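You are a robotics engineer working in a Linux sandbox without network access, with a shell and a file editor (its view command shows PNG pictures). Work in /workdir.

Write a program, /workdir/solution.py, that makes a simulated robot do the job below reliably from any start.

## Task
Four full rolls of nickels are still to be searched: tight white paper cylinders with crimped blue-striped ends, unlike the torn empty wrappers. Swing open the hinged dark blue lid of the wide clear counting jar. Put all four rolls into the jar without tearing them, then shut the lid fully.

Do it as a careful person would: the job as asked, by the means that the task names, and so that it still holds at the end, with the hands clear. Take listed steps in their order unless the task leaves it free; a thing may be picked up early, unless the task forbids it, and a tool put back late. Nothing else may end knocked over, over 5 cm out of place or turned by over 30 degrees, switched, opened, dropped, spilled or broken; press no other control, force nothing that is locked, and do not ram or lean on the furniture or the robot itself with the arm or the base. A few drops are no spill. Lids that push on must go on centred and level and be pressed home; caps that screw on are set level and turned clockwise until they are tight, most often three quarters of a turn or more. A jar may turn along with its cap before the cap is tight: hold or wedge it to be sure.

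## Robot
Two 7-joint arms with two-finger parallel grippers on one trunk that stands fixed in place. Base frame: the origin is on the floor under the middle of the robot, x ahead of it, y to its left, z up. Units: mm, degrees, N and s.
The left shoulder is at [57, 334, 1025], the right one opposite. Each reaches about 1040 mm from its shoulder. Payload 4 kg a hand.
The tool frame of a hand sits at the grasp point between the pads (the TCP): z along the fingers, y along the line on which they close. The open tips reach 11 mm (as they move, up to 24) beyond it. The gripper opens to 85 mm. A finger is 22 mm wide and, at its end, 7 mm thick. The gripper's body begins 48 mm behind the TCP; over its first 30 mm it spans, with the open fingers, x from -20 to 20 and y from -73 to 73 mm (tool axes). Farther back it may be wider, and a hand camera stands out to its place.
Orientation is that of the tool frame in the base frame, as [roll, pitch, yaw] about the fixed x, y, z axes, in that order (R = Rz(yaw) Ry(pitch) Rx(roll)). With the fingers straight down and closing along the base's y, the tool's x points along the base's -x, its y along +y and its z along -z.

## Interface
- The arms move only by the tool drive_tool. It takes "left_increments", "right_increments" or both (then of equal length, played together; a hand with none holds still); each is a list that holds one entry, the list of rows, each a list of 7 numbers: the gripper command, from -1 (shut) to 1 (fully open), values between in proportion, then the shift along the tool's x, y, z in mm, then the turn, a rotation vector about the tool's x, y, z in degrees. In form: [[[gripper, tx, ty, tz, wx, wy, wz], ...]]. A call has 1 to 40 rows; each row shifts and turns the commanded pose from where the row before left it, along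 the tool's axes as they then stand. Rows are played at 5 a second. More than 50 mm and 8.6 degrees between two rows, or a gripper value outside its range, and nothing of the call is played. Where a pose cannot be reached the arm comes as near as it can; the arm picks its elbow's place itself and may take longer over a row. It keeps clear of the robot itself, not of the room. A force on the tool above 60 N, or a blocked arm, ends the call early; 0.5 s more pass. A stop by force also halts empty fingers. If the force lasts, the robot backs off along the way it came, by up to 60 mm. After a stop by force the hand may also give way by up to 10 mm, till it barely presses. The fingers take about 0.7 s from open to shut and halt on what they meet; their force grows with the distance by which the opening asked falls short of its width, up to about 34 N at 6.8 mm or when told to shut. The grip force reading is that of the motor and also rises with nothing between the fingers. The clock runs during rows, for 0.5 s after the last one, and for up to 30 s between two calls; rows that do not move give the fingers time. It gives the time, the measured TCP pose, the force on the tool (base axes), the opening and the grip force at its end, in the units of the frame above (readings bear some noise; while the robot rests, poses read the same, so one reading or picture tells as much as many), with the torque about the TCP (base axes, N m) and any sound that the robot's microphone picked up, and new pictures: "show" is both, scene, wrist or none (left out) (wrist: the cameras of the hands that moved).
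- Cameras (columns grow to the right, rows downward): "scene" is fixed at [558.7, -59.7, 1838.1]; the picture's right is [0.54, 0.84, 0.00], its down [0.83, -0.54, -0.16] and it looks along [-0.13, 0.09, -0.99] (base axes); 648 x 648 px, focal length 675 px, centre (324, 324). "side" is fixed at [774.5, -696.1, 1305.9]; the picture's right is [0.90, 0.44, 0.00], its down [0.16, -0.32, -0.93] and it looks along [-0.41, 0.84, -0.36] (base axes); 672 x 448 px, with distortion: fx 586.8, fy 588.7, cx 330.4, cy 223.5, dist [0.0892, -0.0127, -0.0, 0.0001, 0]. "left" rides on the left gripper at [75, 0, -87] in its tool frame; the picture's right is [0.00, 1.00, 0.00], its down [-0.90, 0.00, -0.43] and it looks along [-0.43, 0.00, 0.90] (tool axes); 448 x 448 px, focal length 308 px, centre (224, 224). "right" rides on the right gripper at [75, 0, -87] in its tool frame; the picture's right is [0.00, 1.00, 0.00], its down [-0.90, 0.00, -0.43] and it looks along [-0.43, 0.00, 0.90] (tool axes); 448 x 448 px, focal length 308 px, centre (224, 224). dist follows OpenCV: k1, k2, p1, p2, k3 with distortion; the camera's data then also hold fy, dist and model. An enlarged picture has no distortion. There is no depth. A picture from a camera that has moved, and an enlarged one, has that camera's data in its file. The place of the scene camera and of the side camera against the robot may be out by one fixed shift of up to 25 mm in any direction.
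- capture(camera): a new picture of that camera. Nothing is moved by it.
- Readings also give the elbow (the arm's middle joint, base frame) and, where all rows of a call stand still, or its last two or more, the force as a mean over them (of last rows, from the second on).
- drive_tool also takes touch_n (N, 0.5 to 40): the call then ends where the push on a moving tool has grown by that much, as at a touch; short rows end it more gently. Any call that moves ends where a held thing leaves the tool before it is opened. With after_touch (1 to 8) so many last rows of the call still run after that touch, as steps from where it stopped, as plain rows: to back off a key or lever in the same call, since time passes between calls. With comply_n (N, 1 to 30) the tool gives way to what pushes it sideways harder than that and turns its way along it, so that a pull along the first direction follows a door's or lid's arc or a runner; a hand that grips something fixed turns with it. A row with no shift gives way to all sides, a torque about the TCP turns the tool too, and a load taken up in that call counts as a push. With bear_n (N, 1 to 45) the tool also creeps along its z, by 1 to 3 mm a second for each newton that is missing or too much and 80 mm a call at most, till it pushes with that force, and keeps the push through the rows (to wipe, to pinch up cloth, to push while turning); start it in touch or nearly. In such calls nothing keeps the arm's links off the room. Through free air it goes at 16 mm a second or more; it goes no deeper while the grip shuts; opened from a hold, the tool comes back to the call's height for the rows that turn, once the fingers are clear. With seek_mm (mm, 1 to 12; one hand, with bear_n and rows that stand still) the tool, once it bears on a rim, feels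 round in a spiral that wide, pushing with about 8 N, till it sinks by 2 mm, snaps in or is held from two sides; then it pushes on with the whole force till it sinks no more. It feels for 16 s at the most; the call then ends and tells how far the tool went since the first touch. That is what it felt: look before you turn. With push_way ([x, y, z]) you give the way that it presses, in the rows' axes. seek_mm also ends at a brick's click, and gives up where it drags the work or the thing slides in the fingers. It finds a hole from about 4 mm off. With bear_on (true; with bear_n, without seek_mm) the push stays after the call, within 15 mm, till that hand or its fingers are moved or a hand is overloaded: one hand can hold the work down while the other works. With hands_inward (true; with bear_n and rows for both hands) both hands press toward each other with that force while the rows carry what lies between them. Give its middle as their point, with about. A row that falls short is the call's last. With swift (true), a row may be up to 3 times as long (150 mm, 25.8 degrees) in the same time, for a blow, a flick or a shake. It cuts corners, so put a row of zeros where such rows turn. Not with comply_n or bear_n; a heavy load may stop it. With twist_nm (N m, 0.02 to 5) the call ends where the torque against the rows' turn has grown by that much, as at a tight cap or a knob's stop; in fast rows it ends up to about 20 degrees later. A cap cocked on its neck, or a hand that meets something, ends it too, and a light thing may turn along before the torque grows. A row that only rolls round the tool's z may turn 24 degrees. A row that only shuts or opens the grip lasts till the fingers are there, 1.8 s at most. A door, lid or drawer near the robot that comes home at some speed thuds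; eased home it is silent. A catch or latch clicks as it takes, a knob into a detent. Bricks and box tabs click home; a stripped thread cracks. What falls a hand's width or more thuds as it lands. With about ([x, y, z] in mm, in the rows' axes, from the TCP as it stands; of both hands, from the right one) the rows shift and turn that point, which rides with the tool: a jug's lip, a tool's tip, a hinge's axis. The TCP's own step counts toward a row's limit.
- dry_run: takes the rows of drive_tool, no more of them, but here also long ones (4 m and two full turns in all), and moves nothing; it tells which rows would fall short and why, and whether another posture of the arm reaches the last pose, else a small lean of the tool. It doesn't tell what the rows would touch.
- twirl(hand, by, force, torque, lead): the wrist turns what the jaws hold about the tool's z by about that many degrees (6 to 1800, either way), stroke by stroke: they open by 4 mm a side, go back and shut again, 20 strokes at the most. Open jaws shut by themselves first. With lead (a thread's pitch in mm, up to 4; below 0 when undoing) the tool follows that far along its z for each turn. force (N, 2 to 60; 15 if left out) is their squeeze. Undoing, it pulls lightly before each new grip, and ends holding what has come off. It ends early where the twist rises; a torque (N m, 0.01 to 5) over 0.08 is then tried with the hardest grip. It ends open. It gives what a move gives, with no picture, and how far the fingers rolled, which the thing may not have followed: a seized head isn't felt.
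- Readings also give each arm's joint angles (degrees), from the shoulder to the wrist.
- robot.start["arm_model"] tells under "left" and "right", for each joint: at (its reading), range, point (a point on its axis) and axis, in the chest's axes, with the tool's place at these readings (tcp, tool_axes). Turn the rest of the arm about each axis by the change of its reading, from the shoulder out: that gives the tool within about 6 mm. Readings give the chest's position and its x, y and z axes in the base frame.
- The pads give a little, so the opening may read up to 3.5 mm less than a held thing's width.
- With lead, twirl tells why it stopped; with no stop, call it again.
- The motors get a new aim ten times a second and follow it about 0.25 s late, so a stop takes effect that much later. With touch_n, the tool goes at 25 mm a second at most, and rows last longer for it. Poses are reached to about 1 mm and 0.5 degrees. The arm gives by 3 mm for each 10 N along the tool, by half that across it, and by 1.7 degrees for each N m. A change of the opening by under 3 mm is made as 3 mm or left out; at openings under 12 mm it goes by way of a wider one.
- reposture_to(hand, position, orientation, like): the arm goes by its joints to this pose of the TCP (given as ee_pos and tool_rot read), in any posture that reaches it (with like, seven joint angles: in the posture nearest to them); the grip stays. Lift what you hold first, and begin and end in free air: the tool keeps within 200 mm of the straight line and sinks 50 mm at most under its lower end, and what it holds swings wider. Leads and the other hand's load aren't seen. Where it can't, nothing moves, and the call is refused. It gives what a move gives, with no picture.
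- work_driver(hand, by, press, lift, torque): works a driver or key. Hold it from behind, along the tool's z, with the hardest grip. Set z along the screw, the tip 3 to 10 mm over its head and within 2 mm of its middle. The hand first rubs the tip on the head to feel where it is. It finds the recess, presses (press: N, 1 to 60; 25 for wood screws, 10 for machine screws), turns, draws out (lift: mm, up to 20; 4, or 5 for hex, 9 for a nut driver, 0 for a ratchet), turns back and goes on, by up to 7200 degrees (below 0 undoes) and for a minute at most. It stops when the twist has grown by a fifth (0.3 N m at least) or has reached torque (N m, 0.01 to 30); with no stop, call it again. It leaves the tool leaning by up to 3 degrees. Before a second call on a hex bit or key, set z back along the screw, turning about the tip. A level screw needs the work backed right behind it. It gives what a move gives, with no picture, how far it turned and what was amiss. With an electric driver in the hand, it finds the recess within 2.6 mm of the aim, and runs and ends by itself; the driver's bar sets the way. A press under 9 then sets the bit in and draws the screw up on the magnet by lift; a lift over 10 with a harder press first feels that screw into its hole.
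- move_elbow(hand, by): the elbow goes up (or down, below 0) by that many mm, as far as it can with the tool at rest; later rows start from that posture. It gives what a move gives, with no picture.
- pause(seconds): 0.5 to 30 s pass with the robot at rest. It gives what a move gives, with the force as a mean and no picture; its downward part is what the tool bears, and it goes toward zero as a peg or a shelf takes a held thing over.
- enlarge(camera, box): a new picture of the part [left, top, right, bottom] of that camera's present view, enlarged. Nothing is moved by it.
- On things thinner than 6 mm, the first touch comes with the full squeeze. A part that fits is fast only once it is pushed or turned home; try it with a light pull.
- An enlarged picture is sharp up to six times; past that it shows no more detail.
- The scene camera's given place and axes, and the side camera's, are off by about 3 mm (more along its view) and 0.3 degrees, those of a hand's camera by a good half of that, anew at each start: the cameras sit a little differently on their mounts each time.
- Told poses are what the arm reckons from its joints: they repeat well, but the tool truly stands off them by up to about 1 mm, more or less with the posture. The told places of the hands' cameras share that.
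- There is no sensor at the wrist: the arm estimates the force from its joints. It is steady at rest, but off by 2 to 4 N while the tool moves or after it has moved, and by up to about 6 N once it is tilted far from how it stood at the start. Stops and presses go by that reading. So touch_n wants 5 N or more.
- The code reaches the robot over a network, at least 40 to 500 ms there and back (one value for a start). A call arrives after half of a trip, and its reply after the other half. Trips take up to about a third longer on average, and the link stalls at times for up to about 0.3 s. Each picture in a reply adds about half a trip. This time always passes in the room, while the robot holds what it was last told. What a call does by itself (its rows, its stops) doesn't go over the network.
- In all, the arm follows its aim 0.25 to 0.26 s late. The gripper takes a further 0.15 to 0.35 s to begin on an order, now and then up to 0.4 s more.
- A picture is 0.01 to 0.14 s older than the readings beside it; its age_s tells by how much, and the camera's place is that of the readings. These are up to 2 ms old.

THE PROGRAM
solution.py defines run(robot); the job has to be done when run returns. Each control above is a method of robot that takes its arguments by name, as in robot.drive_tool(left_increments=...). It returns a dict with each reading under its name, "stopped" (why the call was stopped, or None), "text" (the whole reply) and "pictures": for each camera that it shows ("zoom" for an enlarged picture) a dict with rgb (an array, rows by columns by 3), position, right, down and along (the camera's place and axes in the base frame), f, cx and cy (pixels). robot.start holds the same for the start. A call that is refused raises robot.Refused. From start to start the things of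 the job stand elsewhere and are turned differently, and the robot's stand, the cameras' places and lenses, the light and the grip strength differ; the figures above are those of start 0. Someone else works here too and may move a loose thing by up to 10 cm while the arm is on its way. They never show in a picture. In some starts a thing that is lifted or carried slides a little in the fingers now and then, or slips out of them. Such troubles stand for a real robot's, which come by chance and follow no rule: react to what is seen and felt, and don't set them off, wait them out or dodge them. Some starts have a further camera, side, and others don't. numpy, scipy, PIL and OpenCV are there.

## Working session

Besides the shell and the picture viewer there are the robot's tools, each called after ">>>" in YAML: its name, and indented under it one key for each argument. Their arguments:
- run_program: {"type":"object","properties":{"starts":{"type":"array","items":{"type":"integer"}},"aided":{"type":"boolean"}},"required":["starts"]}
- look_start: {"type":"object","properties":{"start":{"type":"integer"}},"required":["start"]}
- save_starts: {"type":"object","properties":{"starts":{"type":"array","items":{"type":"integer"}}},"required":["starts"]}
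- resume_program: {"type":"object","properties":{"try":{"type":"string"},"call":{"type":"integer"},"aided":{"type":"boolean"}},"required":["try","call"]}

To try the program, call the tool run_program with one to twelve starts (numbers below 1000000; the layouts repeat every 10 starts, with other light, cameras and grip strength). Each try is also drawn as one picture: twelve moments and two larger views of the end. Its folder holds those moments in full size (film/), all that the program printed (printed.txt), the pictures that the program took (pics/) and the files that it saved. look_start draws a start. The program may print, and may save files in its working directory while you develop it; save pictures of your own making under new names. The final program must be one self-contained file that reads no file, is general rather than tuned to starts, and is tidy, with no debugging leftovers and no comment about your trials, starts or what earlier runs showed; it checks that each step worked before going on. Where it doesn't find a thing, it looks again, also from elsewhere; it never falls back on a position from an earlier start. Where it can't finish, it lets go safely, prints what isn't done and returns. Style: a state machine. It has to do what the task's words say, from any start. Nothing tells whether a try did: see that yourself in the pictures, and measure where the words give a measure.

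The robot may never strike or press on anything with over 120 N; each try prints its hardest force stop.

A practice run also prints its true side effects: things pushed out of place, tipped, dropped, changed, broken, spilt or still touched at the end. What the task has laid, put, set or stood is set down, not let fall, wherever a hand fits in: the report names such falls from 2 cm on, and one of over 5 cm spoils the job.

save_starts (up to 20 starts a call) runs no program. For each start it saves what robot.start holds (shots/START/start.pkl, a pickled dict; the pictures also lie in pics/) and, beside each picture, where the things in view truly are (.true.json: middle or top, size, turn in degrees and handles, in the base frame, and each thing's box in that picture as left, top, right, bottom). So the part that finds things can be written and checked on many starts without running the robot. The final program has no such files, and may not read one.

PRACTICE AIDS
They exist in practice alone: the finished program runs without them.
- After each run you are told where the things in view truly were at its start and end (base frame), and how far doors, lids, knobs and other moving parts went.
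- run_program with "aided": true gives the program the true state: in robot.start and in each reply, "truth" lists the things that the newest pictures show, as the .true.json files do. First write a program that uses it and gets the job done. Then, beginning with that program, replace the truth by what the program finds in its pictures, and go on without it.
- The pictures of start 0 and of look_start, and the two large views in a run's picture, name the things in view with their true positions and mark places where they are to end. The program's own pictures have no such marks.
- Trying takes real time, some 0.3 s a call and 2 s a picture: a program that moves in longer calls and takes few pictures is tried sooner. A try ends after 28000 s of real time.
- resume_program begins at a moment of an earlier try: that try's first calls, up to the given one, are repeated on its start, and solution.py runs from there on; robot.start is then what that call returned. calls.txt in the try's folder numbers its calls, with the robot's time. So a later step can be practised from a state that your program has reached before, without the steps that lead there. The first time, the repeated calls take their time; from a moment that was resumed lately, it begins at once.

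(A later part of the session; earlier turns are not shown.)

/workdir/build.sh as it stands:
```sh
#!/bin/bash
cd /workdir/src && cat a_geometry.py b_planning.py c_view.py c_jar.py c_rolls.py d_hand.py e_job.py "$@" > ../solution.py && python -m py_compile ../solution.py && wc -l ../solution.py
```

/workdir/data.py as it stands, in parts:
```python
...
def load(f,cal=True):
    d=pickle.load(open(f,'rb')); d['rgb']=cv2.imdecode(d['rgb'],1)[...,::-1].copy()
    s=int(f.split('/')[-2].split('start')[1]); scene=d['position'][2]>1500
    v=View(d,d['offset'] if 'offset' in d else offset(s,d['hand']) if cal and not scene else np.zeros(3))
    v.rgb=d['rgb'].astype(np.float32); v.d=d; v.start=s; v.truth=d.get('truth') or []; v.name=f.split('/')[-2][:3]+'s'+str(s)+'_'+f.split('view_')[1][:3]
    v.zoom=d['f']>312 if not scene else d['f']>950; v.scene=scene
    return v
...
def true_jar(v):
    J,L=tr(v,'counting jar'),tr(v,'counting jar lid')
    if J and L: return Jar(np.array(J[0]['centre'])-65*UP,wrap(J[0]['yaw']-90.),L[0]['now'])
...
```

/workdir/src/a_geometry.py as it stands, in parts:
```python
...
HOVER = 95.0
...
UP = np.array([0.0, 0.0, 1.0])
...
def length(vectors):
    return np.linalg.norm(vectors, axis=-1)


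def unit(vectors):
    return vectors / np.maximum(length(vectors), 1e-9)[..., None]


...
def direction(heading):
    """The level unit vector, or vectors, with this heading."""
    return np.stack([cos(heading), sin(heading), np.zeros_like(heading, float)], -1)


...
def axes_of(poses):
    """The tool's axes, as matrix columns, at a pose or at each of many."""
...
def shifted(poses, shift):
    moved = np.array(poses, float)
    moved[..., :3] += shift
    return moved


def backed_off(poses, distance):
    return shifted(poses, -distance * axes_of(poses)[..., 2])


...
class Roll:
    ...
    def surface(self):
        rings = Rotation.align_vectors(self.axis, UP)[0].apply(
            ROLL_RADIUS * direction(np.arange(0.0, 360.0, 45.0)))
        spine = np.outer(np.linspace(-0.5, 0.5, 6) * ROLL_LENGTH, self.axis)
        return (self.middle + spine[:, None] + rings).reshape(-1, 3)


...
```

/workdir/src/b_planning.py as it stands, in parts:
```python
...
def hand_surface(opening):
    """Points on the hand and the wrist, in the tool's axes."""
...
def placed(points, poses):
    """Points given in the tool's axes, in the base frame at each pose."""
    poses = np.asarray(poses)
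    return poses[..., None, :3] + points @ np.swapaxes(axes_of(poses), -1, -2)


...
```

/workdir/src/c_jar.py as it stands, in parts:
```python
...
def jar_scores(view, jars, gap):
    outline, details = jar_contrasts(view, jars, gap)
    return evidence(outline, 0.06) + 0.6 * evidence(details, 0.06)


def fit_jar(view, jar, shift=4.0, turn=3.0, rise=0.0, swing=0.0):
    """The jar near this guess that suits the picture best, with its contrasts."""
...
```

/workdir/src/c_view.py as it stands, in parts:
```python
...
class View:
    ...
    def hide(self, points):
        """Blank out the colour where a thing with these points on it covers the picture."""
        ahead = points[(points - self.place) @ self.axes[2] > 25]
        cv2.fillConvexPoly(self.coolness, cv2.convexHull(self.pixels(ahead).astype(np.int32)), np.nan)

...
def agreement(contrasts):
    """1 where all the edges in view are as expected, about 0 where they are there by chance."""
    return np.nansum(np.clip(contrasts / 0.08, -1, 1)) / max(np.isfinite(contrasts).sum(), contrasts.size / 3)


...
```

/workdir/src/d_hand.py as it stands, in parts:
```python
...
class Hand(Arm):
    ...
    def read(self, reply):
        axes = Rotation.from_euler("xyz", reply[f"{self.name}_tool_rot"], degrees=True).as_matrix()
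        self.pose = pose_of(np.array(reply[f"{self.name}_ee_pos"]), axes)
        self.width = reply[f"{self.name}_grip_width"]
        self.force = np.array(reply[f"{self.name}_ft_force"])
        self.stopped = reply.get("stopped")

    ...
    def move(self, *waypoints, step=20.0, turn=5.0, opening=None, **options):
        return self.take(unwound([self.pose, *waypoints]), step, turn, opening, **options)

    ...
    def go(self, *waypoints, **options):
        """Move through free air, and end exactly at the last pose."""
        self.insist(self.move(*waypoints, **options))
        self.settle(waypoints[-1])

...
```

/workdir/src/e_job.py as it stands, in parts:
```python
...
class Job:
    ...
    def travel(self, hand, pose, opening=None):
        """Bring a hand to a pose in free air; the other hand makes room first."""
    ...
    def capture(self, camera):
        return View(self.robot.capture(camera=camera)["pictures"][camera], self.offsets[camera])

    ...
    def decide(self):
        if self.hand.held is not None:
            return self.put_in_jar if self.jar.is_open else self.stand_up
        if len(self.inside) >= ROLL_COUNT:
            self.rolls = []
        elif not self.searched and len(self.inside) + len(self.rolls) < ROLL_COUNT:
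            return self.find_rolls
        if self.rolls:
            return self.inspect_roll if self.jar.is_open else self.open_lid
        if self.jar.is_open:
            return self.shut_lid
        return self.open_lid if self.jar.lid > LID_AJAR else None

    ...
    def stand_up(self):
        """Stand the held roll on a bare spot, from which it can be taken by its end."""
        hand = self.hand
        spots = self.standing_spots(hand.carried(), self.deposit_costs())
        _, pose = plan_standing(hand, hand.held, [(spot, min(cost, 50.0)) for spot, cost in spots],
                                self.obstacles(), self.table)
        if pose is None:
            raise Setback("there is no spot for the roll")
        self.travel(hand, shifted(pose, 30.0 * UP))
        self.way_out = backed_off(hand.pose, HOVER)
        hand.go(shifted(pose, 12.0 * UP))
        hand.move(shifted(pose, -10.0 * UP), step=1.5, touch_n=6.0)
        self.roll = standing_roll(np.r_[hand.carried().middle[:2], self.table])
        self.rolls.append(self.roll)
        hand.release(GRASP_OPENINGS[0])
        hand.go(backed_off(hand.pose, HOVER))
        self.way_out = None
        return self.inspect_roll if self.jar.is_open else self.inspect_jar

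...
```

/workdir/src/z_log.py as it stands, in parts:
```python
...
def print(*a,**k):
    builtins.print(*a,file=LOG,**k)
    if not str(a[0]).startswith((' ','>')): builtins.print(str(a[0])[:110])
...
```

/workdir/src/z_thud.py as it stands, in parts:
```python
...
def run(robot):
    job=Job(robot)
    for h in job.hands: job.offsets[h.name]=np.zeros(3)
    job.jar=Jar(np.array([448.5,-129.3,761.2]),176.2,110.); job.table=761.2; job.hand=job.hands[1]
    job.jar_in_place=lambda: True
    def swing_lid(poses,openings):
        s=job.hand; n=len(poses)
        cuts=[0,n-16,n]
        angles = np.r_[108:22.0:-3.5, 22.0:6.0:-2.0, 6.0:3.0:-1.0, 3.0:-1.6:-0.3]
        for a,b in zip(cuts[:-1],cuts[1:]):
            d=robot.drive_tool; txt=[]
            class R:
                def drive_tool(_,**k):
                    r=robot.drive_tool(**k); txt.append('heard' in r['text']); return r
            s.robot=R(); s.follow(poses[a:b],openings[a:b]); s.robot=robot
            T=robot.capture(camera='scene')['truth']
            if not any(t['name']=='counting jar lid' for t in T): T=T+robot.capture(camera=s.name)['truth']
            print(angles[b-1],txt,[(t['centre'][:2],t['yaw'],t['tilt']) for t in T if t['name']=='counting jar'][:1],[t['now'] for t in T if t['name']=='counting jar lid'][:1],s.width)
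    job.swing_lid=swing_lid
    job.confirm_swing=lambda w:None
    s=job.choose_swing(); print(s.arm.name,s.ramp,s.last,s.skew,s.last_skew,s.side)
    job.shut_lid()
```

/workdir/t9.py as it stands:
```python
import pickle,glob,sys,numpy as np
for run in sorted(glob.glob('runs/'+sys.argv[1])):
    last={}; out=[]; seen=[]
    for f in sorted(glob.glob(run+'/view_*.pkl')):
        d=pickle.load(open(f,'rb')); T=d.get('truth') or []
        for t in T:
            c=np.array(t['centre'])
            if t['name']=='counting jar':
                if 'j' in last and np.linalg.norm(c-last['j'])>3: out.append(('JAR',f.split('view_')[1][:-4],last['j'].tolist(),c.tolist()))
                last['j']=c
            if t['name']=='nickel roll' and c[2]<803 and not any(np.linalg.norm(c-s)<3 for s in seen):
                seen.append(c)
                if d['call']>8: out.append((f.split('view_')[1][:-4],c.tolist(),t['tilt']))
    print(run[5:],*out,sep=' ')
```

>>> run_program:
  starts: [26,20,33,34,35,36,37,38,39,40,41,42]
  aided: true

```text
start 26: the program ran to its end; ended at 509 s after 244 calls; force stops 0; side effects: none; picture: runs/018_start26/film.png
truly, at the start (base frame, mm): counting jar lid middle [521.0, -186.0, 897.0], turned to -0.0 degrees (shut 0.0, open 110.0); nickel roll middle [660.0, -19.0, 774.0], turned -90.0 degrees; counting jar middle [520.0, -187.0, 825.0], turned 130.0 degrees; nickel roll middle [665.0, 91.0, 774.0], turned -90.0 degrees; nickel roll middle [530.0, -20.0, 800.0], turned -90.0 degrees; nickel roll middle [530.0, 100.0, 800.0], turned -90.0 degrees; crimped wrapper end middle [530.0, 100.0, 833.0], turned -90.0 degrees; crimped wrapper end middle [530.0, -20.0, 833.0], turned -90.0 degrees; jar reset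 button middle [497.0, -206.0, 904.0], slid to -0.0 (shut 0.0, open 2.0)
truly, at the end (base frame, mm): counting jar lid middle [521.0, -187.0, 897.0], turned to -0.0 degrees (shut 0.0, open 110.0); nickel roll middle [495.0, -185.0, 804.0], turned -93.0 degrees; counting jar middle [520.0, -188.0, 825.0], turned 129.0 degrees; nickel roll middle [517.0, -209.0, 804.0], turned -16.0 degrees; nickel roll middle [542.0, -190.0, 804.0], turned -30.0 degrees; nickel roll middle [522.0, -168.0, 804.0], turned -63.0 degrees; jar reset button middle [497.0, -207.0, 904.0], slid to -0.0 (shut 0.0, open 2.0)
truly, parts that move: counting jar lid turns from 0 (shut) to 110 (open) degrees: -0 at the start, -0 to 110 on the way, -0 at the end; jar reset button slides from 0 (shut) to 2 (open) mm: -0 at the start, -0 to -0 on the way, -0 at the end; right coin feeler slides from 0 (shut) to 5 (open) mm: -0 at the start, -0 to -0 on the way, -0 at the end; left coin feeler slides from 0 (shut) to 5 (open) mm: -0 at the start, -0 to -0 on the way, -0 at the end
put_in_jar: the roll slipped out of the right hand
stand_up: the left hand fell short: out of reach
inspect_jar: the roll slipped out of the left hand
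Done: all four rolls are in the jar and its lid is shut.

start 20: the program ran to its end; ended at 398 s after 205 calls; force stops 0; side effects: none; picture: runs/018_start20/film.png
truly, at the start (base frame, mm): counting jar lid middle [447.0, -128.0, 897.0], turned to -0.0 degrees (shut 0.0, open 110.0); nickel roll middle [710.0, 81.0, 774.0], turned -90.0 degrees; counting jar middle [448.0, -128.0, 825.0], turned -95.0 degrees; nickel roll middle [715.0, 191.0, 774.0], turned -90.0 degrees; nickel roll middle [580.0, 80.0, 800.0], turned -90.0 degrees; nickel roll middle [580.0, 200.0, 800.0], turned -90.0 degrees; jar reset button middle [478.0, -131.0, 904.0], slid to -0.0 (shut 0.0, open 2.0); crimped wrapper end middle [580.0, 200.0, 833.0], turned -90.0 degrees; crimped wrapper end middle [580.0, 80.0, 833.0], turned -90.0 degrees
truly, at the end (base frame, mm): counting jar lid middle [447.0, -128.0, 897.0], turned to -0.0 degrees (shut 0.0, open 110.0); nickel roll middle [430.0, -145.0, 804.0], turned 34.0 degrees; counting jar middle [448.0, -129.0, 825.0], turned -94.0 degrees; nickel roll middle [467.0, -111.0, 804.0], turned 90.0 degrees; nickel roll middle [432.0, -111.0, 804.0], turned -45.0 degrees; nickel roll middle [461.0, -146.0, 804.0], turned 149.0 degrees
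truly, parts that move: counting jar lid turns from 0 (shut) to 110 (open) degrees: -0 at the start, -0 to 110 on the way, -0 at the end; jar reset button slides from 0 (shut) to 2 (open) mm: -0 at the start, -0 to -0 on the way, -0 at the end; right coin feeler slides from 0 (shut) to 5 (open) mm: -0 at the start, -0 to -0 on the way, -0 at the end; left coin feeler slides from 0 (shut) to 5 (open) mm: -0 at the start, -0 to -0 on the way, -0 at the end; small loupe lens turns from 0 (shut) to -170 (open) degrees: -0 at the start, -0 to -0 on the way, -0 at the end
Done: all four rolls are in the jar and its lid is shut.

start 33: the program ran to its end; ended at 419 s after 191 calls; force stops 0; side effects: none; picture: runs/018_start33/film.png
truly, at the start (base frame, mm): counting jar lid middle [408.0, -88.0, 897.0], turned to -0.0 degrees (shut 0.0, open 110.0); nickel roll middle [610.0, 31.0, 774.0], turned -90.0 degrees; counting jar middle [408.0, -87.0, 825.0], turned 6.0 degrees; nickel roll middle [615.0, 141.0, 774.0], turned -90.0 degrees; nickel roll middle [480.0, 30.0, 800.0], turned -90.0 degrees; nickel roll middle [480.0, 150.0, 800.0], turned -90.0 degrees; jar reset button middle [405.0, -57.0, 904.0], slid to -0.0 (shut 0.0, open 2.0); crimped wrapper end middle [480.0, 150.0, 833.0], turned -90.0 degrees; crimped wrapper end middle [480.0, 30.0, 833.0], turned -90.0 degrees; crimped wrapper end middle [582.0, 141.0, 774.0], turned -90.0 degrees; crimped wrapper end middle [577.0, 31.0, 774.0], turned -90.0 degrees; nickel middle [630.0, -240.0, 765.0], turned -90.0 degrees
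truly, at the end (base frame, mm): counting jar lid middle [408.0, -88.0, 897.0], turned to -0.0 degrees (shut 0.0, open 110.0); nickel roll middle [424.0, -68.0, 804.0], turned -15.0 degrees; counting jar middle [408.0, -87.0, 825.0], turned 6.0 degrees; nickel roll middle [397.0, -103.0, 804.0], turned 45.0 degrees; nickel roll middle [390.0, -72.0, 804.0], turned -105.0 degrees; nickel roll middle [425.0, -99.0, 804.0], turned -105.0 degrees
truly, parts that move: counting jar lid turns from 0 (shut) to 110 (open) degrees: -0 at the start, -0 to 110 on the way, -0 at the end; jar reset button slides from 0 (shut) to 2 (open) mm: -0 at the start, -0 to -0 on the way, -0 at the end; left coin feeler slides from 0 (shut) to 5 (open) mm: -0 at the start, -0 to -0 on the way, -0 at the end; right coin feeler slides from 0 (shut) to 5 (open) mm: -0 at the start, -0 to -0 on the way, -0 at the end
Done: all four rolls are in the jar and its lid is shut.

start 34: the program ran to its end; ended at 449 s after 210 calls; force stops 0; side effects: none; picture: runs/018_start34/film.png
truly, at the start (base frame, mm): counting jar lid middle [454.0, -236.0, 897.0], turned to -0.0 degrees (shut 0.0, open 110.0); nickel roll middle [660.0, -19.0, 774.0], turned -90.0 degrees; counting jar middle [455.0, -235.0, 825.0], turned -33.0 degrees; nickel roll middle [665.0, 91.0, 774.0], turned -90.0 degrees; nickel roll middle [530.0, -20.0, 800.0], turned -90.0 degrees; nickel roll middle [530.0, 100.0, 800.0], turned -90.0 degrees; crimped wrapper end middle [530.0, 100.0, 833.0], turned -90.0 degrees; crimped wrapper end middle [530.0, -20.0, 833.0], turned -90.0 degrees; jar reset button middle [471.0, -210.0, 904.0], slid to -0.0 (shut 0.0, open 2.0); crimped wrapper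 end middle [632.0, 91.0, 774.0], turned -90.0 degrees; crimped wrapper end middle [627.0, -19.0, 774.0], turned -90.0 degrees
truly, at the end (base frame, mm): counting jar lid middle [454.0, -236.0, 897.0], turned to -0.0 degrees (shut 0.0, open 110.0); nickel roll middle [449.0, -213.0, 804.0], turned -180.0 degrees; counting jar middle [455.0, -235.0, 825.0], turned -34.0 degrees; nickel roll middle [432.0, -239.0, 804.0], turned -120.0 degrees; nickel roll middle [459.0, -257.0, 804.0], turned -136.0 degrees; nickel roll middle [477.0, -233.0, 804.0], turned -75.0 degrees; right coin feeler middle [465.0, -241.0, 895.0], slid to -0.0 (shut 0.0, open 5.0); left coin feeler middle [446.0, -228.0, 895.0], slid to -0.0 (shut 0.0, open 5.0); jar reset button middle [472.0, -210.0, 904.0], slid to -0.0 (shut 0.0, open 2.0); crimped wrapper end middle [459.0, -257.0, 837.0], turned -136.0 degrees; crimped wrapper end middle [432.0, -239.0, 837.0], turned -120.0 degrees; crimped wrapper end middle [477.0, -233.0, 838.0], turned -75.0 degrees
truly, parts that move: counting jar lid turns from 0 (shut) to 110 (open) degrees: -0 at the start, -0 to 110 on the way, -0 at the end; jar reset button slides from 0 (shut) to 2 (open) mm: -0 at the start, -0 to -0 on the way, -0 at the end; left coin feeler slides from 0 (shut) to 5 (open) mm: -0 at the start, -0 to -0 on the way, -0 at the end; right coin feeler slides from 0 (shut) to 5 (open) mm: -0 at the start, -0 to -0 on the way, -0 at the end
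take_roll: the roll slipped out of the right hand
Done: all four rolls are in the jar and its lid is shut.

start 35: the program ran to its end; ended at 475 s after 237 calls; force stops 0; side effects: none; picture: runs/018_start35/film.png
truly, at the start (base frame, mm): counting jar lid middle [487.0, -31.0, 897.0], turned to -0.0 degrees (shut 0.0, open 110.0); nickel roll middle [710.0, 31.0, 774.0], turned -90.0 degrees; counting jar middle [487.0, -32.0, 825.0], turned 165.0 degrees; nickel roll middle [715.0, 141.0, 774.0], turned -90.0 degrees; nickel roll middle [580.0, 30.0, 800.0], turned -90.0 degrees; nickel roll middle [580.0, 150.0, 800.0], turned -90.0 degrees; jar reset button middle [479.0, -61.0, 904.0], slid to -0.0 (shut 0.0, open 2.0); crimped wrapper end middle [580.0, 30.0, 833.0], turned -90.0 degrees
truly, at the end (base frame, mm): counting jar lid middle [487.0, -31.0, 897.0], turned to -0.0 degrees (shut 0.0, open 110.0); nickel roll middle [467.0, -44.0, 804.0], turned -72.0 degrees; counting jar middle [487.0, -32.0, 825.0], turned 165.0 degrees; nickel roll middle [477.0, -14.0, 804.0], turned -61.0 degrees; nickel roll middle [506.0, -20.0, 804.0], turned -90.0 degrees; nickel roll middle [499.0, -51.0, 804.0], turned -178.0 degrees
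truly, parts that move: counting jar lid turns from 0 (shut) to 110 (open) degrees: -0 at the start, -0 to 110 on the way, -0 at the end; jar reset button slides from 0 (shut) to 2 (open) mm: -0 at the start, -0 to -0 on the way, -0 at the end; right coin feeler slides from 0 (shut) to 5 (open) mm: -0 at the start, -0 to -0 on the way, -0 at the end; left coin feeler slides from 0 (shut) to 5 (open) mm: -0 at the start, -0 to -0 on the way, -0 at the end; small loupe lens turns from 0 (shut) to -170 (open) degrees: -0 at the start, -0 to -0 on the way, -0 at the end
take_roll: the roll slipped out of the left hand
put_in_jar: the roll slipped out of the left hand
stand_up: the right hand fell short: out of reach
inspect_jar: the roll slipped out of the right hand
Done: all four rolls are in the jar and its lid is shut.

start 36: the program ran to its end; ended at 388 s after 184 calls; force stops 0; side effects: none; picture: runs/018_start36/film.png
truly, at the start (base frame, mm): counting jar lid middle [521.0, -186.0, 897.0], turned to -0.0 degrees (shut 0.0, open 110.0); nickel roll middle [660.0, -19.0, 774.0], turned -90.0 degrees; counting jar middle [520.0, -187.0, 825.0], turned 130.0 degrees; nickel roll middle [665.0, 91.0, 774.0], turned -90.0 degrees; nickel roll middle [530.0, -20.0, 800.0], turned -90.0 degrees; nickel roll middle [530.0, 100.0, 800.0], turned -90.0 degrees; jar reset button middle [497.0, -206.0, 904.0], slid to -0.0 (shut 0.0, open 2.0); crimped wrapper end middle [530.0, 100.0, 833.0], turned -90.0 degrees; crimped wrapper end middle [530.0, -20.0, 833.0], turned -90.0 degrees; crimped wrapper end middle [632.0, 91.0, 774.0], turned -90.0 degrees; crimped wrapper end middle [627.0, -19.0, 774.0], turned -90.0 degrees
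truly, at the end (base frame, mm): counting jar lid middle [521.0, -186.0, 897.0], turned to -0.0 degrees (shut 0.0, open 110.0); nickel roll middle [497.0, -183.0, 804.0], turned -96.0 degrees; counting jar middle [520.0, -187.0, 825.0], turned 129.0 degrees; nickel roll middle [520.0, -207.0, 804.0], turned 136.0 degrees; nickel roll middle [545.0, -188.0, 804.0], turned -30.0 degrees; nickel roll middle [523.0, -164.0, 804.0], turned 0.0 degrees; jar reset button middle [497.0, -206.0, 904.0], slid to -0.0 (shut 0.0, open 2.0)
truly, parts that move: counting jar lid turns from 0 (shut) to 110 (open) degrees: -0 at the start, -0 to 110 on the way, -0 at the end; jar reset button slides from 0 (shut) to 2 (open) mm: -0 at the start, -0 to -0 on the way, -0 at the end; right coin feeler slides from 0 (shut) to 5 (open) mm: -0 at the start, -0 to -0 on the way, -0 at the end; left coin feeler slides from 0 (shut) to 5 (open) mm: -0 at the start, -0 to -0 on the way, -0 at the end
Done: all four rolls are in the jar and its lid is shut.

start 37: the program ran to its end; ended at 410 s after 193 calls; force stops 0; side effects: none; picture: runs/018_start37/film.png
truly, at the start (base frame, mm): counting jar lid middle [508.0, -67.0, 897.0], turned to -0.0 degrees (shut 0.0, open 110.0); nickel roll middle [710.0, 31.0, 774.0], turned -90.0 degrees; counting jar middle [507.0, -67.0, 825.0], turned 118.0 degrees; nickel roll middle [715.0, 141.0, 774.0], turned -90.0 degrees; nickel roll middle [580.0, 30.0, 800.0], turned -90.0 degrees; nickel roll middle [580.0, 150.0, 800.0], turned -90.0 degrees; jar reset button middle [480.0, -81.0, 904.0], slid to -0.0 (shut 0.0, open 2.0); crimped wrapper end middle [580.0, 150.0, 833.0], turned -90.0 degrees; crimped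 wrapper end middle [580.0, 30.0, 833.0], turned -90.0 degrees; crimped wrapper end middle [682.0, 141.0, 774.0], turned -90.0 degrees
truly, at the end (base frame, mm): counting jar lid middle [508.0, -67.0, 897.0], turned to -0.0 degrees (shut 0.0, open 110.0); nickel roll middle [499.0, -91.0, 804.0], turned -145.0 degrees; counting jar middle [507.0, -67.0, 825.0], turned 117.0 degrees; nickel roll middle [485.0, -60.0, 804.0], turned -16.0 degrees; nickel roll middle [529.0, -73.0, 804.0], turned -47.0 degrees; nickel roll middle [515.0, -43.0, 804.0], turned -30.0 degrees
truly, parts that move: counting jar lid turns from 0 (shut) to 110 (open) degrees: -0 at the start, -0 to 110 on the way, -0 at the end; jar reset button slides from 0 (shut) to 2 (open) mm: -0 at the start, -0 to -0 on the way, -0 at the end; right coin feeler slides from 0 (shut) to 5 (open) mm: -0 at the start, -0 to -0 on the way, -0 at the end; left coin feeler slides from 0 (shut) to 5 (open) mm: -0 at the start, -0 to -0 on the way, -0 at the end; small loupe lens turns from 0 (shut) to -170 (open) degrees: -0 at the start, -0 to -0 on the way, -0 at the end
Done: all four rolls are in the jar and its lid is shut.

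start 38: the program ran to its end; ended at 373 s after 194 calls; force stops 0; side effects: none; picture: runs/018_start38/film.png
truly, at the start (base frame, mm): counting jar lid middle [536.0, -217.0, 897.0], turned to -0.0 degrees (shut 0.0, open 110.0); nickel roll middle [660.0, 31.0, 774.0], turned -90.0 degrees; counting jar middle [536.0, -218.0, 825.0], turned 173.0 degrees; nickel roll middle [665.0, 141.0, 774.0], turned -90.0 degrees; nickel roll middle [530.0, 30.0, 800.0], turned -90.0 degrees; nickel roll middle [530.0, 150.0, 800.0], turned -90.0 degrees; jar reset button middle [533.0, -248.0, 904.0], slid to -0.0 (shut 0.0, open 2.0); crimped wrapper end middle [530.0, 30.0, 833.0], turned -90.0 degrees; crimped wrapper end middle [530.0, 150.0, 833.0], turned -90.0 degrees
truly, at the end (base frame, mm): counting jar lid middle [536.0, -217.0, 897.0], turned to -0.0 degrees (shut 0.0, open 110.0); nickel roll middle [518.0, -233.0, 804.0], turned -28.0 degrees; counting jar middle [536.0, -219.0, 825.0], turned 173.0 degrees; nickel roll middle [549.0, -238.0, 804.0], turned 29.0 degrees; nickel roll middle [521.0, -200.0, 804.0], turned 45.0 degrees; nickel roll middle [553.0, -206.0, 804.0], turned -135.0 degrees; jar reset button middle [532.0, -248.0, 904.0], slid to -0.0 (shut 0.0, open 2.0); right coin feeler middle [524.0, -217.0, 895.0], slid to -0.0 (shut 0.0, open 5.0); left coin feeler middle [547.0, -220.0, 895.0], slid to -0.0 (shut 0.0, open 5.0)
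truly, parts that move: counting jar lid turns from 0 (shut) to 110 (open) degrees: -0 at the start, -0 to 110 on the way, -0 at the end; jar reset button slides from 0 (shut) to 2 (open) mm: -0 at the start, -0 to -0 on the way, -0 at the end; right coin feeler slides from 0 (shut) to 5 (open) mm: -0 at the start, -0 to -0 on the way, -0 at the end; left coin feeler slides from 0 (shut) to 5 (open) mm: -0 at the start, -0 to -0 on the way, -0 at the end
Done: all four rolls are in the jar and its lid is shut.

start 39: the program ran to its end; ended at 376 s after 183 calls; force stops 0; side effects: none; picture: runs/018_start39/film.png
truly, at the start (base frame, mm): counting jar lid middle [487.0, -18.0, 897.0], turned to -0.0 degrees (shut 0.0, open 110.0); nickel roll middle [660.0, 81.0, 774.0], turned -90.0 degrees; counting jar middle [488.0, -19.0, 825.0], turned -146.0 degrees; nickel roll middle [665.0, 191.0, 774.0], turned -90.0 degrees; nickel roll middle [530.0, 80.0, 800.0], turned -90.0 degrees; nickel roll middle [530.0, 200.0, 800.0], turned -90.0 degrees; jar reset button middle [505.0, -44.0, 904.0], slid to -0.0 (shut 0.0, open 2.0); crimped wrapper end middle [530.0, 200.0, 833.0], turned -90.0 degrees; crimped wrapper end middle [530.0, 80.0, 833.0], turned -90.0 degrees
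truly, at the end (base frame, mm): counting jar lid middle [488.0, -19.0, 897.0], turned to -0.0 degrees (shut 0.0, open 110.0); nickel roll middle [468.0, -14.0, 804.0], turned 132.0 degrees; counting jar middle [489.0, -20.0, 825.0], turned -148.0 degrees; nickel roll middle [484.0, -42.0, 804.0], turned 1.0 degrees; nickel roll middle [494.0, 3.0, 804.0], turned -75.0 degrees; nickel roll middle [511.0, -23.0, 804.0], turned -165.0 degrees
truly, parts that move: counting jar lid turns from 0 (shut) to 110 (open) degrees: -0 at the start, -0 to 110 on the way, -0 at the end; jar reset button slides from 0 (shut) to 2 (open) mm: -0 at the start, -0 to -0 on the way, -0 at the end; right coin feeler slides from 0 (shut) to 5 (open) mm: -0 at the start, -0 to -0 on the way, -0 at the end; left coin feeler slides from 0 (shut) to 5 (open) mm: -0 at the start, -0 to -0 on the way, -0 at the end
Done: all four rolls are in the jar and its lid is shut.

start 40: the program ran to its end; ended at 452 s after 196 calls; force stops 0; side effects: none; picture: runs/018_start40/film.png
truly, at the start (base frame, mm): counting jar lid middle [447.0, -128.0, 897.0], turned to -0.0 degrees (shut 0.0, open 110.0); nickel roll middle [710.0, 81.0, 774.0], turned -90.0 degrees; counting jar middle [448.0, -128.0, 825.0], turned -95.0 degrees; nickel roll middle [715.0, 191.0, 774.0], turned -90.0 degrees; nickel roll middle [580.0, 80.0, 800.0], turned -90.0 degrees; nickel roll middle [580.0, 200.0, 800.0], turned -90.0 degrees; jar reset button middle [478.0, -131.0, 904.0], slid to -0.0 (shut 0.0, open 2.0); crimped wrapper end middle [580.0, 200.0, 833.0], turned -90.0 degrees; crimped wrapper end middle [580.0, 80.0, 833.0], turned -90.0 degrees; crimped wrapper end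 middle [682.0, 191.0, 774.0], turned -90.0 degrees
truly, at the end (base frame, mm): counting jar lid middle [449.0, -128.0, 897.0], turned to -0.0 degrees (shut 0.0, open 110.0); nickel roll middle [433.0, -141.0, 804.0], turned 42.0 degrees; counting jar middle [450.0, -128.0, 825.0], turned -94.0 degrees; nickel roll middle [467.0, -113.0, 804.0], turned -163.0 degrees; nickel roll middle [434.0, -110.0, 804.0], turned -45.0 degrees; nickel roll middle [465.0, -144.0, 804.0], turned 150.0 degrees
truly, parts that move: counting jar lid turns from 0 (shut) to 110 (open) degrees: -0 at the start, -0 to 110 on the way, -0 at the end; jar reset button slides from 0 (shut) to 2 (open) mm: -0 at the start, -0 to -0 on the way, -0 at the end; right coin feeler slides from 0 (shut) to 5 (open) mm: -0 at the start, -0 to -0 on the way, -0 at the end; left coin feeler slides from 0 (shut) to 5 (open) mm: -0 at the start, -0 to -0 on the way, -0 at the end; small loupe lens turns from 0 (shut) to -170 (open) degrees: -0 at the start, -0 to -0 on the way, -0 at the end
Done: all four rolls are in the jar and its lid is shut.

start 41: the program ran to its end; ended at 358 s after 187 calls; force stops 0; side effects: none; picture: runs/018_start41/film.png
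truly, at the start (base frame, mm): counting jar lid middle [444.0, -137.0, 897.0], turned to -0.0 degrees (shut 0.0, open 110.0); nickel roll middle [660.0, -19.0, 774.0], turned -90.0 degrees; counting jar middle [444.0, -138.0, 825.0], turned -162.0 degrees; nickel roll middle [665.0, 91.0, 774.0], turned -90.0 degrees; nickel roll middle [530.0, -20.0, 800.0], turned -90.0 degrees; nickel roll middle [530.0, 100.0, 800.0], turned -90.0 degrees; jar reset button middle [453.0, -167.0, 904.0], slid to -0.0 (shut 0.0, open 2.0); crimped wrapper end middle [530.0, 100.0, 833.0], turned -90.0 degrees; crimped wrapper end middle [530.0, -20.0, 833.0], turned -90.0 degrees
truly, at the end (base frame, mm): counting jar lid middle [443.0, -134.0, 897.0], turned to -0.0 degrees (shut 0.0, open 110.0); nickel roll middle [453.0, -114.0, 804.0], turned -38.0 degrees; counting jar middle [443.0, -135.0, 825.0], turned -162.0 degrees; nickel roll middle [432.0, -153.0, 804.0], turned -45.0 degrees; nickel roll middle [464.0, -144.0, 804.0], turned -122.0 degrees; nickel roll middle [421.0, -123.0, 804.0], turned 89.0 degrees
truly, parts that move: counting jar lid turns from 0 (shut) to 110 (open) degrees: -0 at the start, -0 to 110 on the way, -0 at the end; jar reset button slides from 0 (shut) to 2 (open) mm: -0 at the start, -0 to -0 on the way, -0 at the end; right coin feeler slides from 0 (shut) to 5 (open) mm: -0 at the start, -0 to -0 on the way, -0 at the end; left coin feeler slides from 0 (shut) to 5 (open) mm: -0 at the start, -0 to -0 on the way, -0 at the end
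Done: all four rolls are in the jar and its lid is shut.

start 42: the program ran to its end; ended at 383 s after 189 calls; force stops 0; side effects: none; picture: runs/018_start42/film.png
truly, at the start (base frame, mm): counting jar lid middle [457.0, -255.0, 897.0], turned to -0.0 degrees (shut 0.0, open 110.0); nickel roll middle [660.0, 31.0, 774.0], turned -90.0 degrees; counting jar middle [456.0, -255.0, 825.0], turned 79.0 degrees; nickel roll middle [665.0, 141.0, 774.0], turned -90.0 degrees; nickel roll middle [530.0, 30.0, 800.0], turned -90.0 degrees; nickel roll middle [530.0, 150.0, 800.0], turned -90.0 degrees; jar reset button middle [426.0, -250.0, 904.0], slid to -0.0 (shut 0.0, open 2.0); crimped wrapper end middle [530.0, 150.0, 833.0], turned -90.0 degrees; crimped wrapper end middle [530.0, 30.0, 833.0], turned -90.0 degrees
truly, at the end (base frame, mm): counting jar lid middle [457.0, -255.0, 897.0], turned to -0.0 degrees (shut 0.0, open 110.0); nickel roll middle [474.0, -240.0, 804.0], turned -120.0 degrees; counting jar middle [456.0, -255.0, 825.0], turned 80.0 degrees; nickel roll middle [440.0, -232.0, 804.0], turned -46.0 degrees; nickel roll middle [470.0, -274.0, 804.0], turned -150.0 degrees; nickel roll middle [437.0, -269.0, 804.0], turned 0.0 degrees; left coin feeler middle [454.0, -266.0, 895.0], slid to -0.0 (shut 0.0, open 5.0); jar reset button middle [426.0, -249.0, 904.0], slid to -0.0 (shut 0.0, open 2.0); right coin feeler middle [458.0, -244.0, 895.0], slid to -0.0 (shut 0.0, open 5.0); crimped wrapper end middle [437.0, -269.0, 837.0], turned 0.0 degrees; crimped wrapper end middle [470.0, -274.0, 837.0], turned -150.0 degrees; crimped wrapper end middle [440.0, -232.0, 837.0], turned -46.0 degrees; crimped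 wrapper end middle [474.0, -240.0, 837.0], turned -120.0 degrees
truly, parts that move: counting jar lid turns from 0 (shut) to 110 (open) degrees: -0 at the start, -0 to 110 on the way, -0 at the end; jar reset button slides from 0 (shut) to 2 (open) mm: -0 at the start, -0 to -0 on the way, -0 at the end; left coin feeler slides from 0 (shut) to 5 (open) mm: -0 at the start, -0 to -0 on the way, -0 at the end; right coin feeler slides from 0 (shut) to 5 (open) mm: -0 at the start, -0 to -0 on the way, -0 at the end
Done: all four rolls are in the jar and its lid is shut.
```

```bash
cd /workdir; for s in 26 35; do echo "== $s"; grep -B9 -A16 "fell short" runs/018_start$s/log.txt | cut -c1-210; done; grep -E "CHECK|HEARD|REACH|cpu" runs/018_*/log.txt; python t9.py '018*' | cut -c1-420
```

```text
== 26
> recover 73 144 r
> inspect_jar 76 152 r
   jar [ 518.6 -187.4  759.6] 39.1 110.0 in 1 1 err [-1.4  0.6 -0.4] tilt 0 [0]
> inspect_roll 81 156 r
   rolls [([485.0, -67.0], 'L'), ([664.0, 90.0], 'L'), ([659.0, -20.0], 'L')]
> take_roll 85 162 r
   grasp left 2 [ 493.8  -59.7  790.8   33.9   29.6 -138.9] 50.0 1.2
> put_in_jar 96 188 l
> stand_up 96 188 l
stand_up: the left hand fell short: out of reach
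> recover 98 199 l
   STOP 99 stopped in row 5 (left hand): the held thing left the tool; the commanded pose is now the measured one
> inspect_jar 99 200 l
inspect_jar: the roll slipped out of the left hand
> recover 100 205 l
> inspect_jar 103 213 l
   jar [ 519.8 -189.3  759.6] 39.2 110.0 in 1 1 err [-0.2 -1.3 -0.4] tilt 0 [0]
> inspect_roll 108 219 l
   rolls [([496.0, -90.0], 'S'), ([664.0, 90.0], 'L'), ([659.0, -20.0], 'L')]
> inspect_roll 112 225 l
   rolls [([496.0, -90.0], 'S'), ([664.0, 90.0], 'L'), ([659.0, -20.0], 'L')]
> take_roll 115 228 l
   grasp right 0 [490.7 -86.7 847.5 -13.    7.5 330. ] 50.0 0.8
> put_in_jar 124 252 r
> inspect_jar 131 274 r
   jar [ 517.7 -187.7  759.6] 39.7 110.0 in 2 2 err [-2.3  0.3 -0.4] tilt 0 [0, 179]
== 35
> put_in_jar 155 291 l
> inspect_jar 162 310 l
   jar [487.4 -32.5 759.9] 75.3 110.0 in 3 3 err [ 0.4 -0.5 -0.1] tilt 0 [0, 0, 0]
> inspect_roll 166 313 l
   rolls [([717.0, 142.0], 'L')]
> take_roll 170 320 l
   grasp right 2 [705.  141.7 791.1 -45.   -0.1   0.1] 50.0 0.9
> put_in_jar 180 345 r
> stand_up 180 345 r
stand_up: the right hand fell short: out of reach
> recover 182 354 r
   STOP 183 stopped in row 8 (right hand): the held thing left the tool; the commanded pose is now the measured one
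> inspect_jar 183 356 r
inspect_jar: the roll slipped out of the right hand
> recover 184 360 r
> inspect_jar 187 367 r
   jar [488.6 -32.6 759.9] 74.9 110.0 in 3 3 err [ 1.6 -0.6 -0.1] tilt 0 [0, 0, 0]
> find_rolls 192 372 r
   rolls [([648.0, 96.0], 'S')]
> inspect_roll 197 380 r
   rolls [([649.0, 95.0], 'S')]
> take_roll 201 389 r
   grasp right 0 [642.2  95.3 847.8 -15.    0.  360. ] 50.0 0.0
> put_in_jar 208 404 r
> inspect_jar 216 425 r
   jar [487.4 -31.4 759.9] 75.2 110.0 in 4 4 err [ 0.4  0.6 -0.1] tilt 0 [0, 0, 0, 0]
runs/018_start20/log.txt:   CHECK failed [ 448.2 -129.6  761.1] 
runs/018_start20/log.txt:   CHECK failed [ 447.6 -128.9  761.1] goes on
runs/018_start33/log.txt:   HEARD 181 heard: thud
018_start20 ('112_inspect_roll', [726.0, 133.0, 802.0], 0) ('160_inspect_roll', [648.0, 172.0, 800.0], 0)
018_start26 ('079_inspect_jar', [488.0, -66.0, 771.0], 90) ('106_inspect_jar', [496.0, -86.0, 800.0], 177) ('157_inspect_roll', [600.0, -47.0, 800.0], 0) ('201_inspect_roll', [598.0, 73.0, 800.0], 0)
018_start33 ('104_inspect_roll', [548.0, 52.0, 800.0], 0)
018_start34 ('125_inspect_roll', [594.0, -57.0, 800.0], 0) ('172_inspect_roll', [553.0, 64.0, 800.0], 0)
018_start35 ('097_inspect_jar', [574.0, 146.0, 800.0], 0) ('145_inspect_roll', [629.0, -13.0, 800.0], 0) ('190_inspect_jar', [647.0, 96.0, 800.0], 0)
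018_start36 ('100_inspect_roll', [603.0, -46.0, 800.0], 0) ('146_inspect_roll', [600.0, 77.0, 800.0], 0)
018_start37 ('104_inspect_roll', [648.0, 55.0, 800.0], 0) ('151_inspect_roll', [648.0, 116.0, 800.0], 0)
018_start38 ('110_inspect_roll', [595.0, 0.0, 800.0], 0) ('153_inspect_roll', [595.0, 141.0, 800.0], 0)
018_start39 ('108_inspect_roll', [611.0, 122.0, 800.0], 0) ('147_inspect_roll', [609.0, 143.0, 800.0], 0)
018_start40 ('106_inspect_roll', [649.0, 115.0, 800.0], 0) ('157_inspect_roll', [649.0, 154.0, 800.0], 0)
018_start41 ('JAR', '028_inspect_jar', [444.0, -138.0, 825.0], [443.0, -135.0, 825.0]) ('102_inspect_roll', [603.0, -57.0, 800.0], 0) ('147_inspect_roll', [604.0, 64.0, 800.0], 0)
018_start42 ('105_inspect_roll', [594.0, 4.0, 800.0], 0) ('150_inspect_roll', [594.0, 124.0, 800.0], 0)
```

```bash
cd /workdir; sed -n 178,186p runs/018_start35/calls.txt; sed -n 95,102p runs/018_start26/calls.txt; cat > solution.py <<'E'
def run(robot):
    print(robot.start['text'])
    for c in ('side','right','scene'):
        try:
            r=robot.capture(camera=c)
            print([(t['centre'],t['tilt']) for t in r['truth'] if t['name']=='nickel roll'])
        except Exception as e: print(e)
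E
```

```text
178 340.8 s drive_tool
179 342.9 s drive_tool
180 345.2 s drive_tool
181 352.7 s drive_tool
182 353.9 s drive_tool
183 356.0 s drive_tool
184 359.7 s drive_tool
185 361.2 s drive_tool
186 365.6 s drive_tool
95 186.9 s drive_tool
96 188.2 s drive_tool
97 197.3 s drive_tool
98 198.6 s drive_tool
99 200.0 s drive_tool
100 205.3 s drive_tool
101 206.8 s drive_tool
102 211.7 s drive_tool
```

>>> resume_program:
  try: "018_start35"
  call: 182
  aided: true

```text
start 35: the program ran to its end; ended at 355 s after 3 calls; force stops 0; side effects: roll is still touched; roll/cap is still touched; picture: runs/019_start35/film.png
truly, at the start (base frame, mm): counting jar lid middle [487.0, -31.0, 897.0], turned to -0.0 degrees (shut 0.0, open 110.0); nickel roll middle [710.0, 31.0, 774.0], turned -90.0 degrees; counting jar middle [487.0, -32.0, 825.0], turned 165.0 degrees; nickel roll middle [715.0, 141.0, 774.0], turned -90.0 degrees; nickel roll middle [580.0, 30.0, 800.0], turned -90.0 degrees; nickel roll middle [580.0, 150.0, 800.0], turned -90.0 degrees; jar reset button middle [479.0, -61.0, 904.0], slid to -0.0 (shut 0.0, open 2.0); crimped wrapper end middle [580.0, 30.0, 833.0], turned -90.0 degrees
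truly, at the end (base frame, mm): counting jar lid middle [466.0, -112.0, 947.0], turned to 110.0 degrees (shut 0.0, open 110.0); nickel roll middle [467.0, -44.0, 804.0], turned -72.0 degrees; counting jar middle [487.0, -32.0, 825.0], turned 165.0 degrees; nickel roll middle [650.0, 109.0, 800.0], turned 180.0 degrees; nickel roll middle [506.0, -20.0, 804.0], turned -90.0 degrees; nickel roll middle [499.0, -51.0, 804.0], turned -178.0 degrees; crimped wrapper end middle [650.0, 107.0, 834.0], turned 180.0 degrees; crimped wrapper end middle [506.0, -20.0, 837.0], turned -90.0 degrees; crimped wrapper end middle [499.0, -51.0, 838.0], turned -178.0 degrees; nickel middle [849.0, 127.0, 763.0], turned -85.0 degrees; nickel middle [853.0, 72.0, 763.0], turned -90.0 degrees; nickel middle [849.0, 150.0, 763.0], turned -75.0 degrees; nickel middle [853.0, 49.0, 763.0], turned -110.0 degrees; nickel middle [833.0, -6.0, 763.0], turned -80.0 degrees; nickel middle [850.0, 173.0, 763.0], turned -100.0 degrees; crimped wrapper end middle [467.0, -44.0, 837.0], turned -72.0 degrees
truly, parts that move: counting jar lid turns from 0 (shut) to 110 (open) degrees: -0 at the start, -0 to 110 on the way, 110 at the end; jar reset button slides from 0 (shut) to 2 (open) mm: -0 at the start, -0 to -0 on the way, -0 at the end; small loupe lens turns from 0 (shut) to -170 (open) degrees: -0 at the start, -0 to -0 on the way, -0 at the end
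clock: 353.9
left_ee_pos: [369.9, 529.6, 1154.5]
left_tool_rot: [179.9, -0.1, 0.3]
left_ft_force: [0.4, -1.1, 0.8]
left_moment: [0.12, -0.03, -0.03]
left_grip_width: 28.4
left_grip_force: 0.0
left_joint angles: [-52.6, 8.9, -24.0, 77.8, 3.5, 94.1, 28.9]
left_elbow: [92.8, 382.9, 1441.1]
right_ee_pos: [649.8, 93.8, 840.4]
right_tool_rot: [-179.5, 46.1, -89.4]
right_ft_force: [-1.1, 3.1, 18.6]
right_moment: [-0.02, 0.13, -0.08]
right_grip_width: 22.8
right_grip_force: 38.5
right_joint angles: [-0.1, 68.9, -46.5, 63.5, -2.2, 40.9, -103.1]
right_elbow: [451.0, -337.9, 1180.2]
right joints allow a turn about the tool's z of: [100.0, -310.0]
chest position: [-0.3, 0.1, 1024.7]
chest axes: [[1.0, 0.0, 0.0004], [0.0, 1.0, 0.0], [-0.0004, 0.0, 1.0]]
[([467.0, -44.0, 804.0], 0), ([650.0, 109.0, 800.0], 3), ([506.0, -20.0, 804.0], 0), ([499.0, -51.0, 804.0], 0)]
[([467.0, -44.0, 804.0], 0), ([650.0, 109.0, 800.0], 3), ([506.0, -20.0, 804.0], 0), ([499.0, -51.0, 804.0], 0)]
[([467.0, -44.0, 804.0], 0), ([650.0, 109.0, 800.0], 3), ([506.0, -20.0, 804.0], 0), ([499.0, -51.0, 804.0], 0)]
```

```bash
cd /workdir; python - <<'E'
def sub(f,a,b):
    s=open(f).read(); assert s.count(a)==1,(f,a,s.count(a)); open(f,'w').write(s.replace(a,b))
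J='src/e_job.py'
sub(J,'''        self.travel(hand, shifted(pose, 30.0 * UP))
        self.way_out = backed_off(hand.pose, HOVER)
        hand.go(shifted(pose, 12.0 * UP))
        hand.move(shifted(pose, -10.0 * UP), step=1.5, touch_n=6.0)
''','''        self.travel(hand, shifted(pose, 40.0 * UP))
        self.way_out = backed_off(hand.pose, HOVER)
        hand.move(shifted(pose, -10.0 * UP), step=2.0, touch_n=6.0)
''')
E
grep -B3 -A3 HEARD runs/018_start33/log.txt; sed -n 176,186p runs/018_start33/calls.txt
cat > t8.py <<'E'
exec(open('data.py').read())
rows=[]; k=0; rng=np.random.default_rng(1)
def test(v,j):
    s,c=fit_jar(v,j,shift=3.,turn=0.)
    sight=unit(j.rim-v.place); m=s.foot-j.foot; m-=(m@sight)*sight
    return [agreement(np.hstack(c)),agreement(c[0]),agreement(c[1]),length(m),float(jar_scores(v,np.r_[s.foot,s.heading,s.lid][None],2.0)[0])]
for tag in('open_lid','shut_lid','put_in_jar'):
  for f in sorted(glob.glob(f'runs/01[58]*/view_*_{tag}.pkl')):
    k+=1
    if k%2!=int(sys.argv[1]): continue
    v=load(f); j=true_jar(v)
    if j is None: continue
    d=v.d
    pts=hand_surface(d['width']); pts=pts[(pts[:,2]>-75)&(abs(pts[:,0])<21)]
    for side in(-1,1): v.hide(placed(pts[side*pts[:,1]>0],d['pose']))
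    if d['held'] is not None:
        ax=axes_of(d['pose']); v.hide(Roll(d['pose'][:3]+ax@d['held'][0],ax@d['held'][1]).surface())
    for m in (0,0,12,12,25,25,25,50,50,50,90,90):
        e=m*direction(rng.uniform(0,360)) if m else rng.normal(size=3)*[1,1,.6]
        rows.append((v.name,tag,m,*test(v,replace(j,foot=j.foot+e))))
pickle.dump(rows,open(f'v/chk{sys.argv[1]}.pkl','wb'))
E
(OMP_NUM_THREADS=1 timeout 550 python t8.py 0 & OMP_NUM_THREADS=1 timeout 550 python t8.py 1; wait)
cat > t8b.py <<'E'
import pickle,numpy as np
np.set_printoptions(suppress=True,precision=2,linewidth=200)
R=pickle.load(open('v/chk0.pkl','rb'))+pickle.load(open('v/chk1.pkl','rb'))
for tag in('open_lid','shut_lid','put_in_jar'):
    for m in(0,12,25,50,90):
        A=np.array([r[3:] for r in R if r[1]==tag and r[2]==m]); ok=(A[:,0]>.33)&(A[:,3]<5)
        B=A if m==0 else A[A[:,3]<5]
        print(tag,m,len(A),'pass',ok.sum(),('min',B.min(0),'p10',np.percentile(B,10,axis=0),'maxmiss',A[:,3].max().round(1)) if m==0 else ('max',B.max(0),'p90',np.percentile(B,90,axis=0)) if len(B) else '')
E
python t8b.py
```

```text
> inspect_jar 167 364 l
   jar [408.  -88.  759.4] 275.3 110.0 in 4 4 err [ 0.  -1.  -0.6] tilt 0 [0, 0, 0, 0]
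> shut_lid 172 368 l
   HEARD 181 heard: thud
> inspect_jar 184 407 r
   jar [407.1 -88.  759.4] 276.0 0.0 in 4 4 err [-0.9 -1.  -0.6] tilt 0 [0, 0, 0, 0]
> withdraw 189 412 r
176 383.6 s drive_tool
177 383.9 s capture
178 387.0 s drive_tool
179 388.6 s drive_tool
180 397.3 s drive_tool
181 400.4 s drive_tool
182 402.4 s drive_tool
183 405.5 s drive_tool
184 406.9 s drive_tool
185 410.2 s drive_tool
186 411.6 s drive_tool
open_lid 0 48 pass 48 ('min', array([0.85, 0.76, 0.78, 0.1 , 2.47]), 'p10', array([0.88, 0.94, 0.79, 0.6 , 2.6 ]), 'maxmiss', np.float64(3.8))
open_lid 12 48 pass 2 ('max', array([0.98, 1.  , 0.95, 4.55, 3.39]), 'p90', array([0.97, 1.  , 0.94, 4.49, 3.31]))
open_lid 25 72 pass 4 ('max', array([0.44, 0.32, 0.65, 4.75, 1.3 ]), 'p90', array([0.43, 0.32, 0.65, 4.56, 1.2 ]))
open_lid 50 72 pass 2 ('max', array([0.43, 0.6 , 0.71, 4.78, 0.91]), 'p90', array([0.28, 0.33, 0.34, 4.43, 0.71]))
open_lid 90 48 pass 0 ('max', array([0.32, 0.34, 0.65, 4.7 , 0.9 ]), 'p90', array([0.3 , 0.33, 0.49, 4.59, 0.74]))
shut_lid 0 52 pass 46 ('min', array([ 0.27,  0.69, -0.08,  0.2 ,  1.16]), 'p10', array([ 0.38,  0.82, -0.  ,  0.72,  1.45]), 'maxmiss', np.float64(14.8))
shut_lid 12 52 pass 0 ('max', array([ 0.15,  0.38, -0.05,  1.5 ,  0.59]), 'p90', array([ 0.15,  0.38, -0.05,  1.5 ,  0.59]))
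shut_lid 25 78 pass 2 ('max', array([0.63, 0.82, 0.28, 4.54, 1.52]), 'p90', array([0.42, 0.64, 0.26, 3.86, 1.49]))
shut_lid 50 78 pass 2 ('max', array([0.34, 0.43, 0.32, 4.89, 0.98]), 'p90', array([0.28, 0.32, 0.29, 4.62, 0.76]))
shut_lid 90 52 pass 0 ('max', array([0.31, 0.4 , 0.38, 4.82, 0.73]), 'p90', array([0.27, 0.34, 0.33, 4.6 , 0.65]))
put_in_jar 0 190 pass 190 ('min', array([0.38, 0.45, 0.17, 0.09, 0.88]), 'p10', array([0.45, 0.59, 0.31, 0.72, 1.1 ]), 'maxmiss', np.float64(4.4))
put_in_jar 12 190 pass 2 ('max', array([0.49, 0.55, 0.47, 5.  , 0.88]), 'p90', array([0.41, 0.5 , 0.35, 4.81, 0.83]))
put_in_jar 25 285 pass 1 ('max', array([0.34, 0.45, 0.37, 4.99, 0.66]), 'p90', array([0.29, 0.33, 0.3 , 4.51, 0.45]))
put_in_jar 50 285 pass 3 ('max', array([0.49, 0.58, 0.53, 4.93, 0.69]), 'p90', array([0.26, 0.25, 0.3 , 4.66, 0.41]))
put_in_jar 90 190 pass 1 ('max', array([0.38, 0.38, 0.44, 4.93, 0.67]), 'p90', array([0.26, 0.32, 0.33, 4.7 , 0.38]))
```

```bash
cd /workdir; python - <<'E'
s=open('/workdir/src/z_thud.py').read()
s=s.replace("cuts=[0,n-16,n]","cuts=[0,30,34,37,40,42,44,46,48,50,n]").replace("[448.5,-129.3,761.2]),176.2,110.); job.table=761.2; job.hand=job.hands[1]","[408.,-88.,759.4]),275.3,110.); job.table=759.4; job.hand=job.hands[1]")
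s=s.replace("print(angles[b-1],txt,","print(angles[b-1].round(1),txt,(s.pose-poses[b-1]).round(1),")
open('/workdir/src/z_thud.py','w').write(s)
E
./build.sh z_thud.py
```

```text
1519 ../solution.py
```

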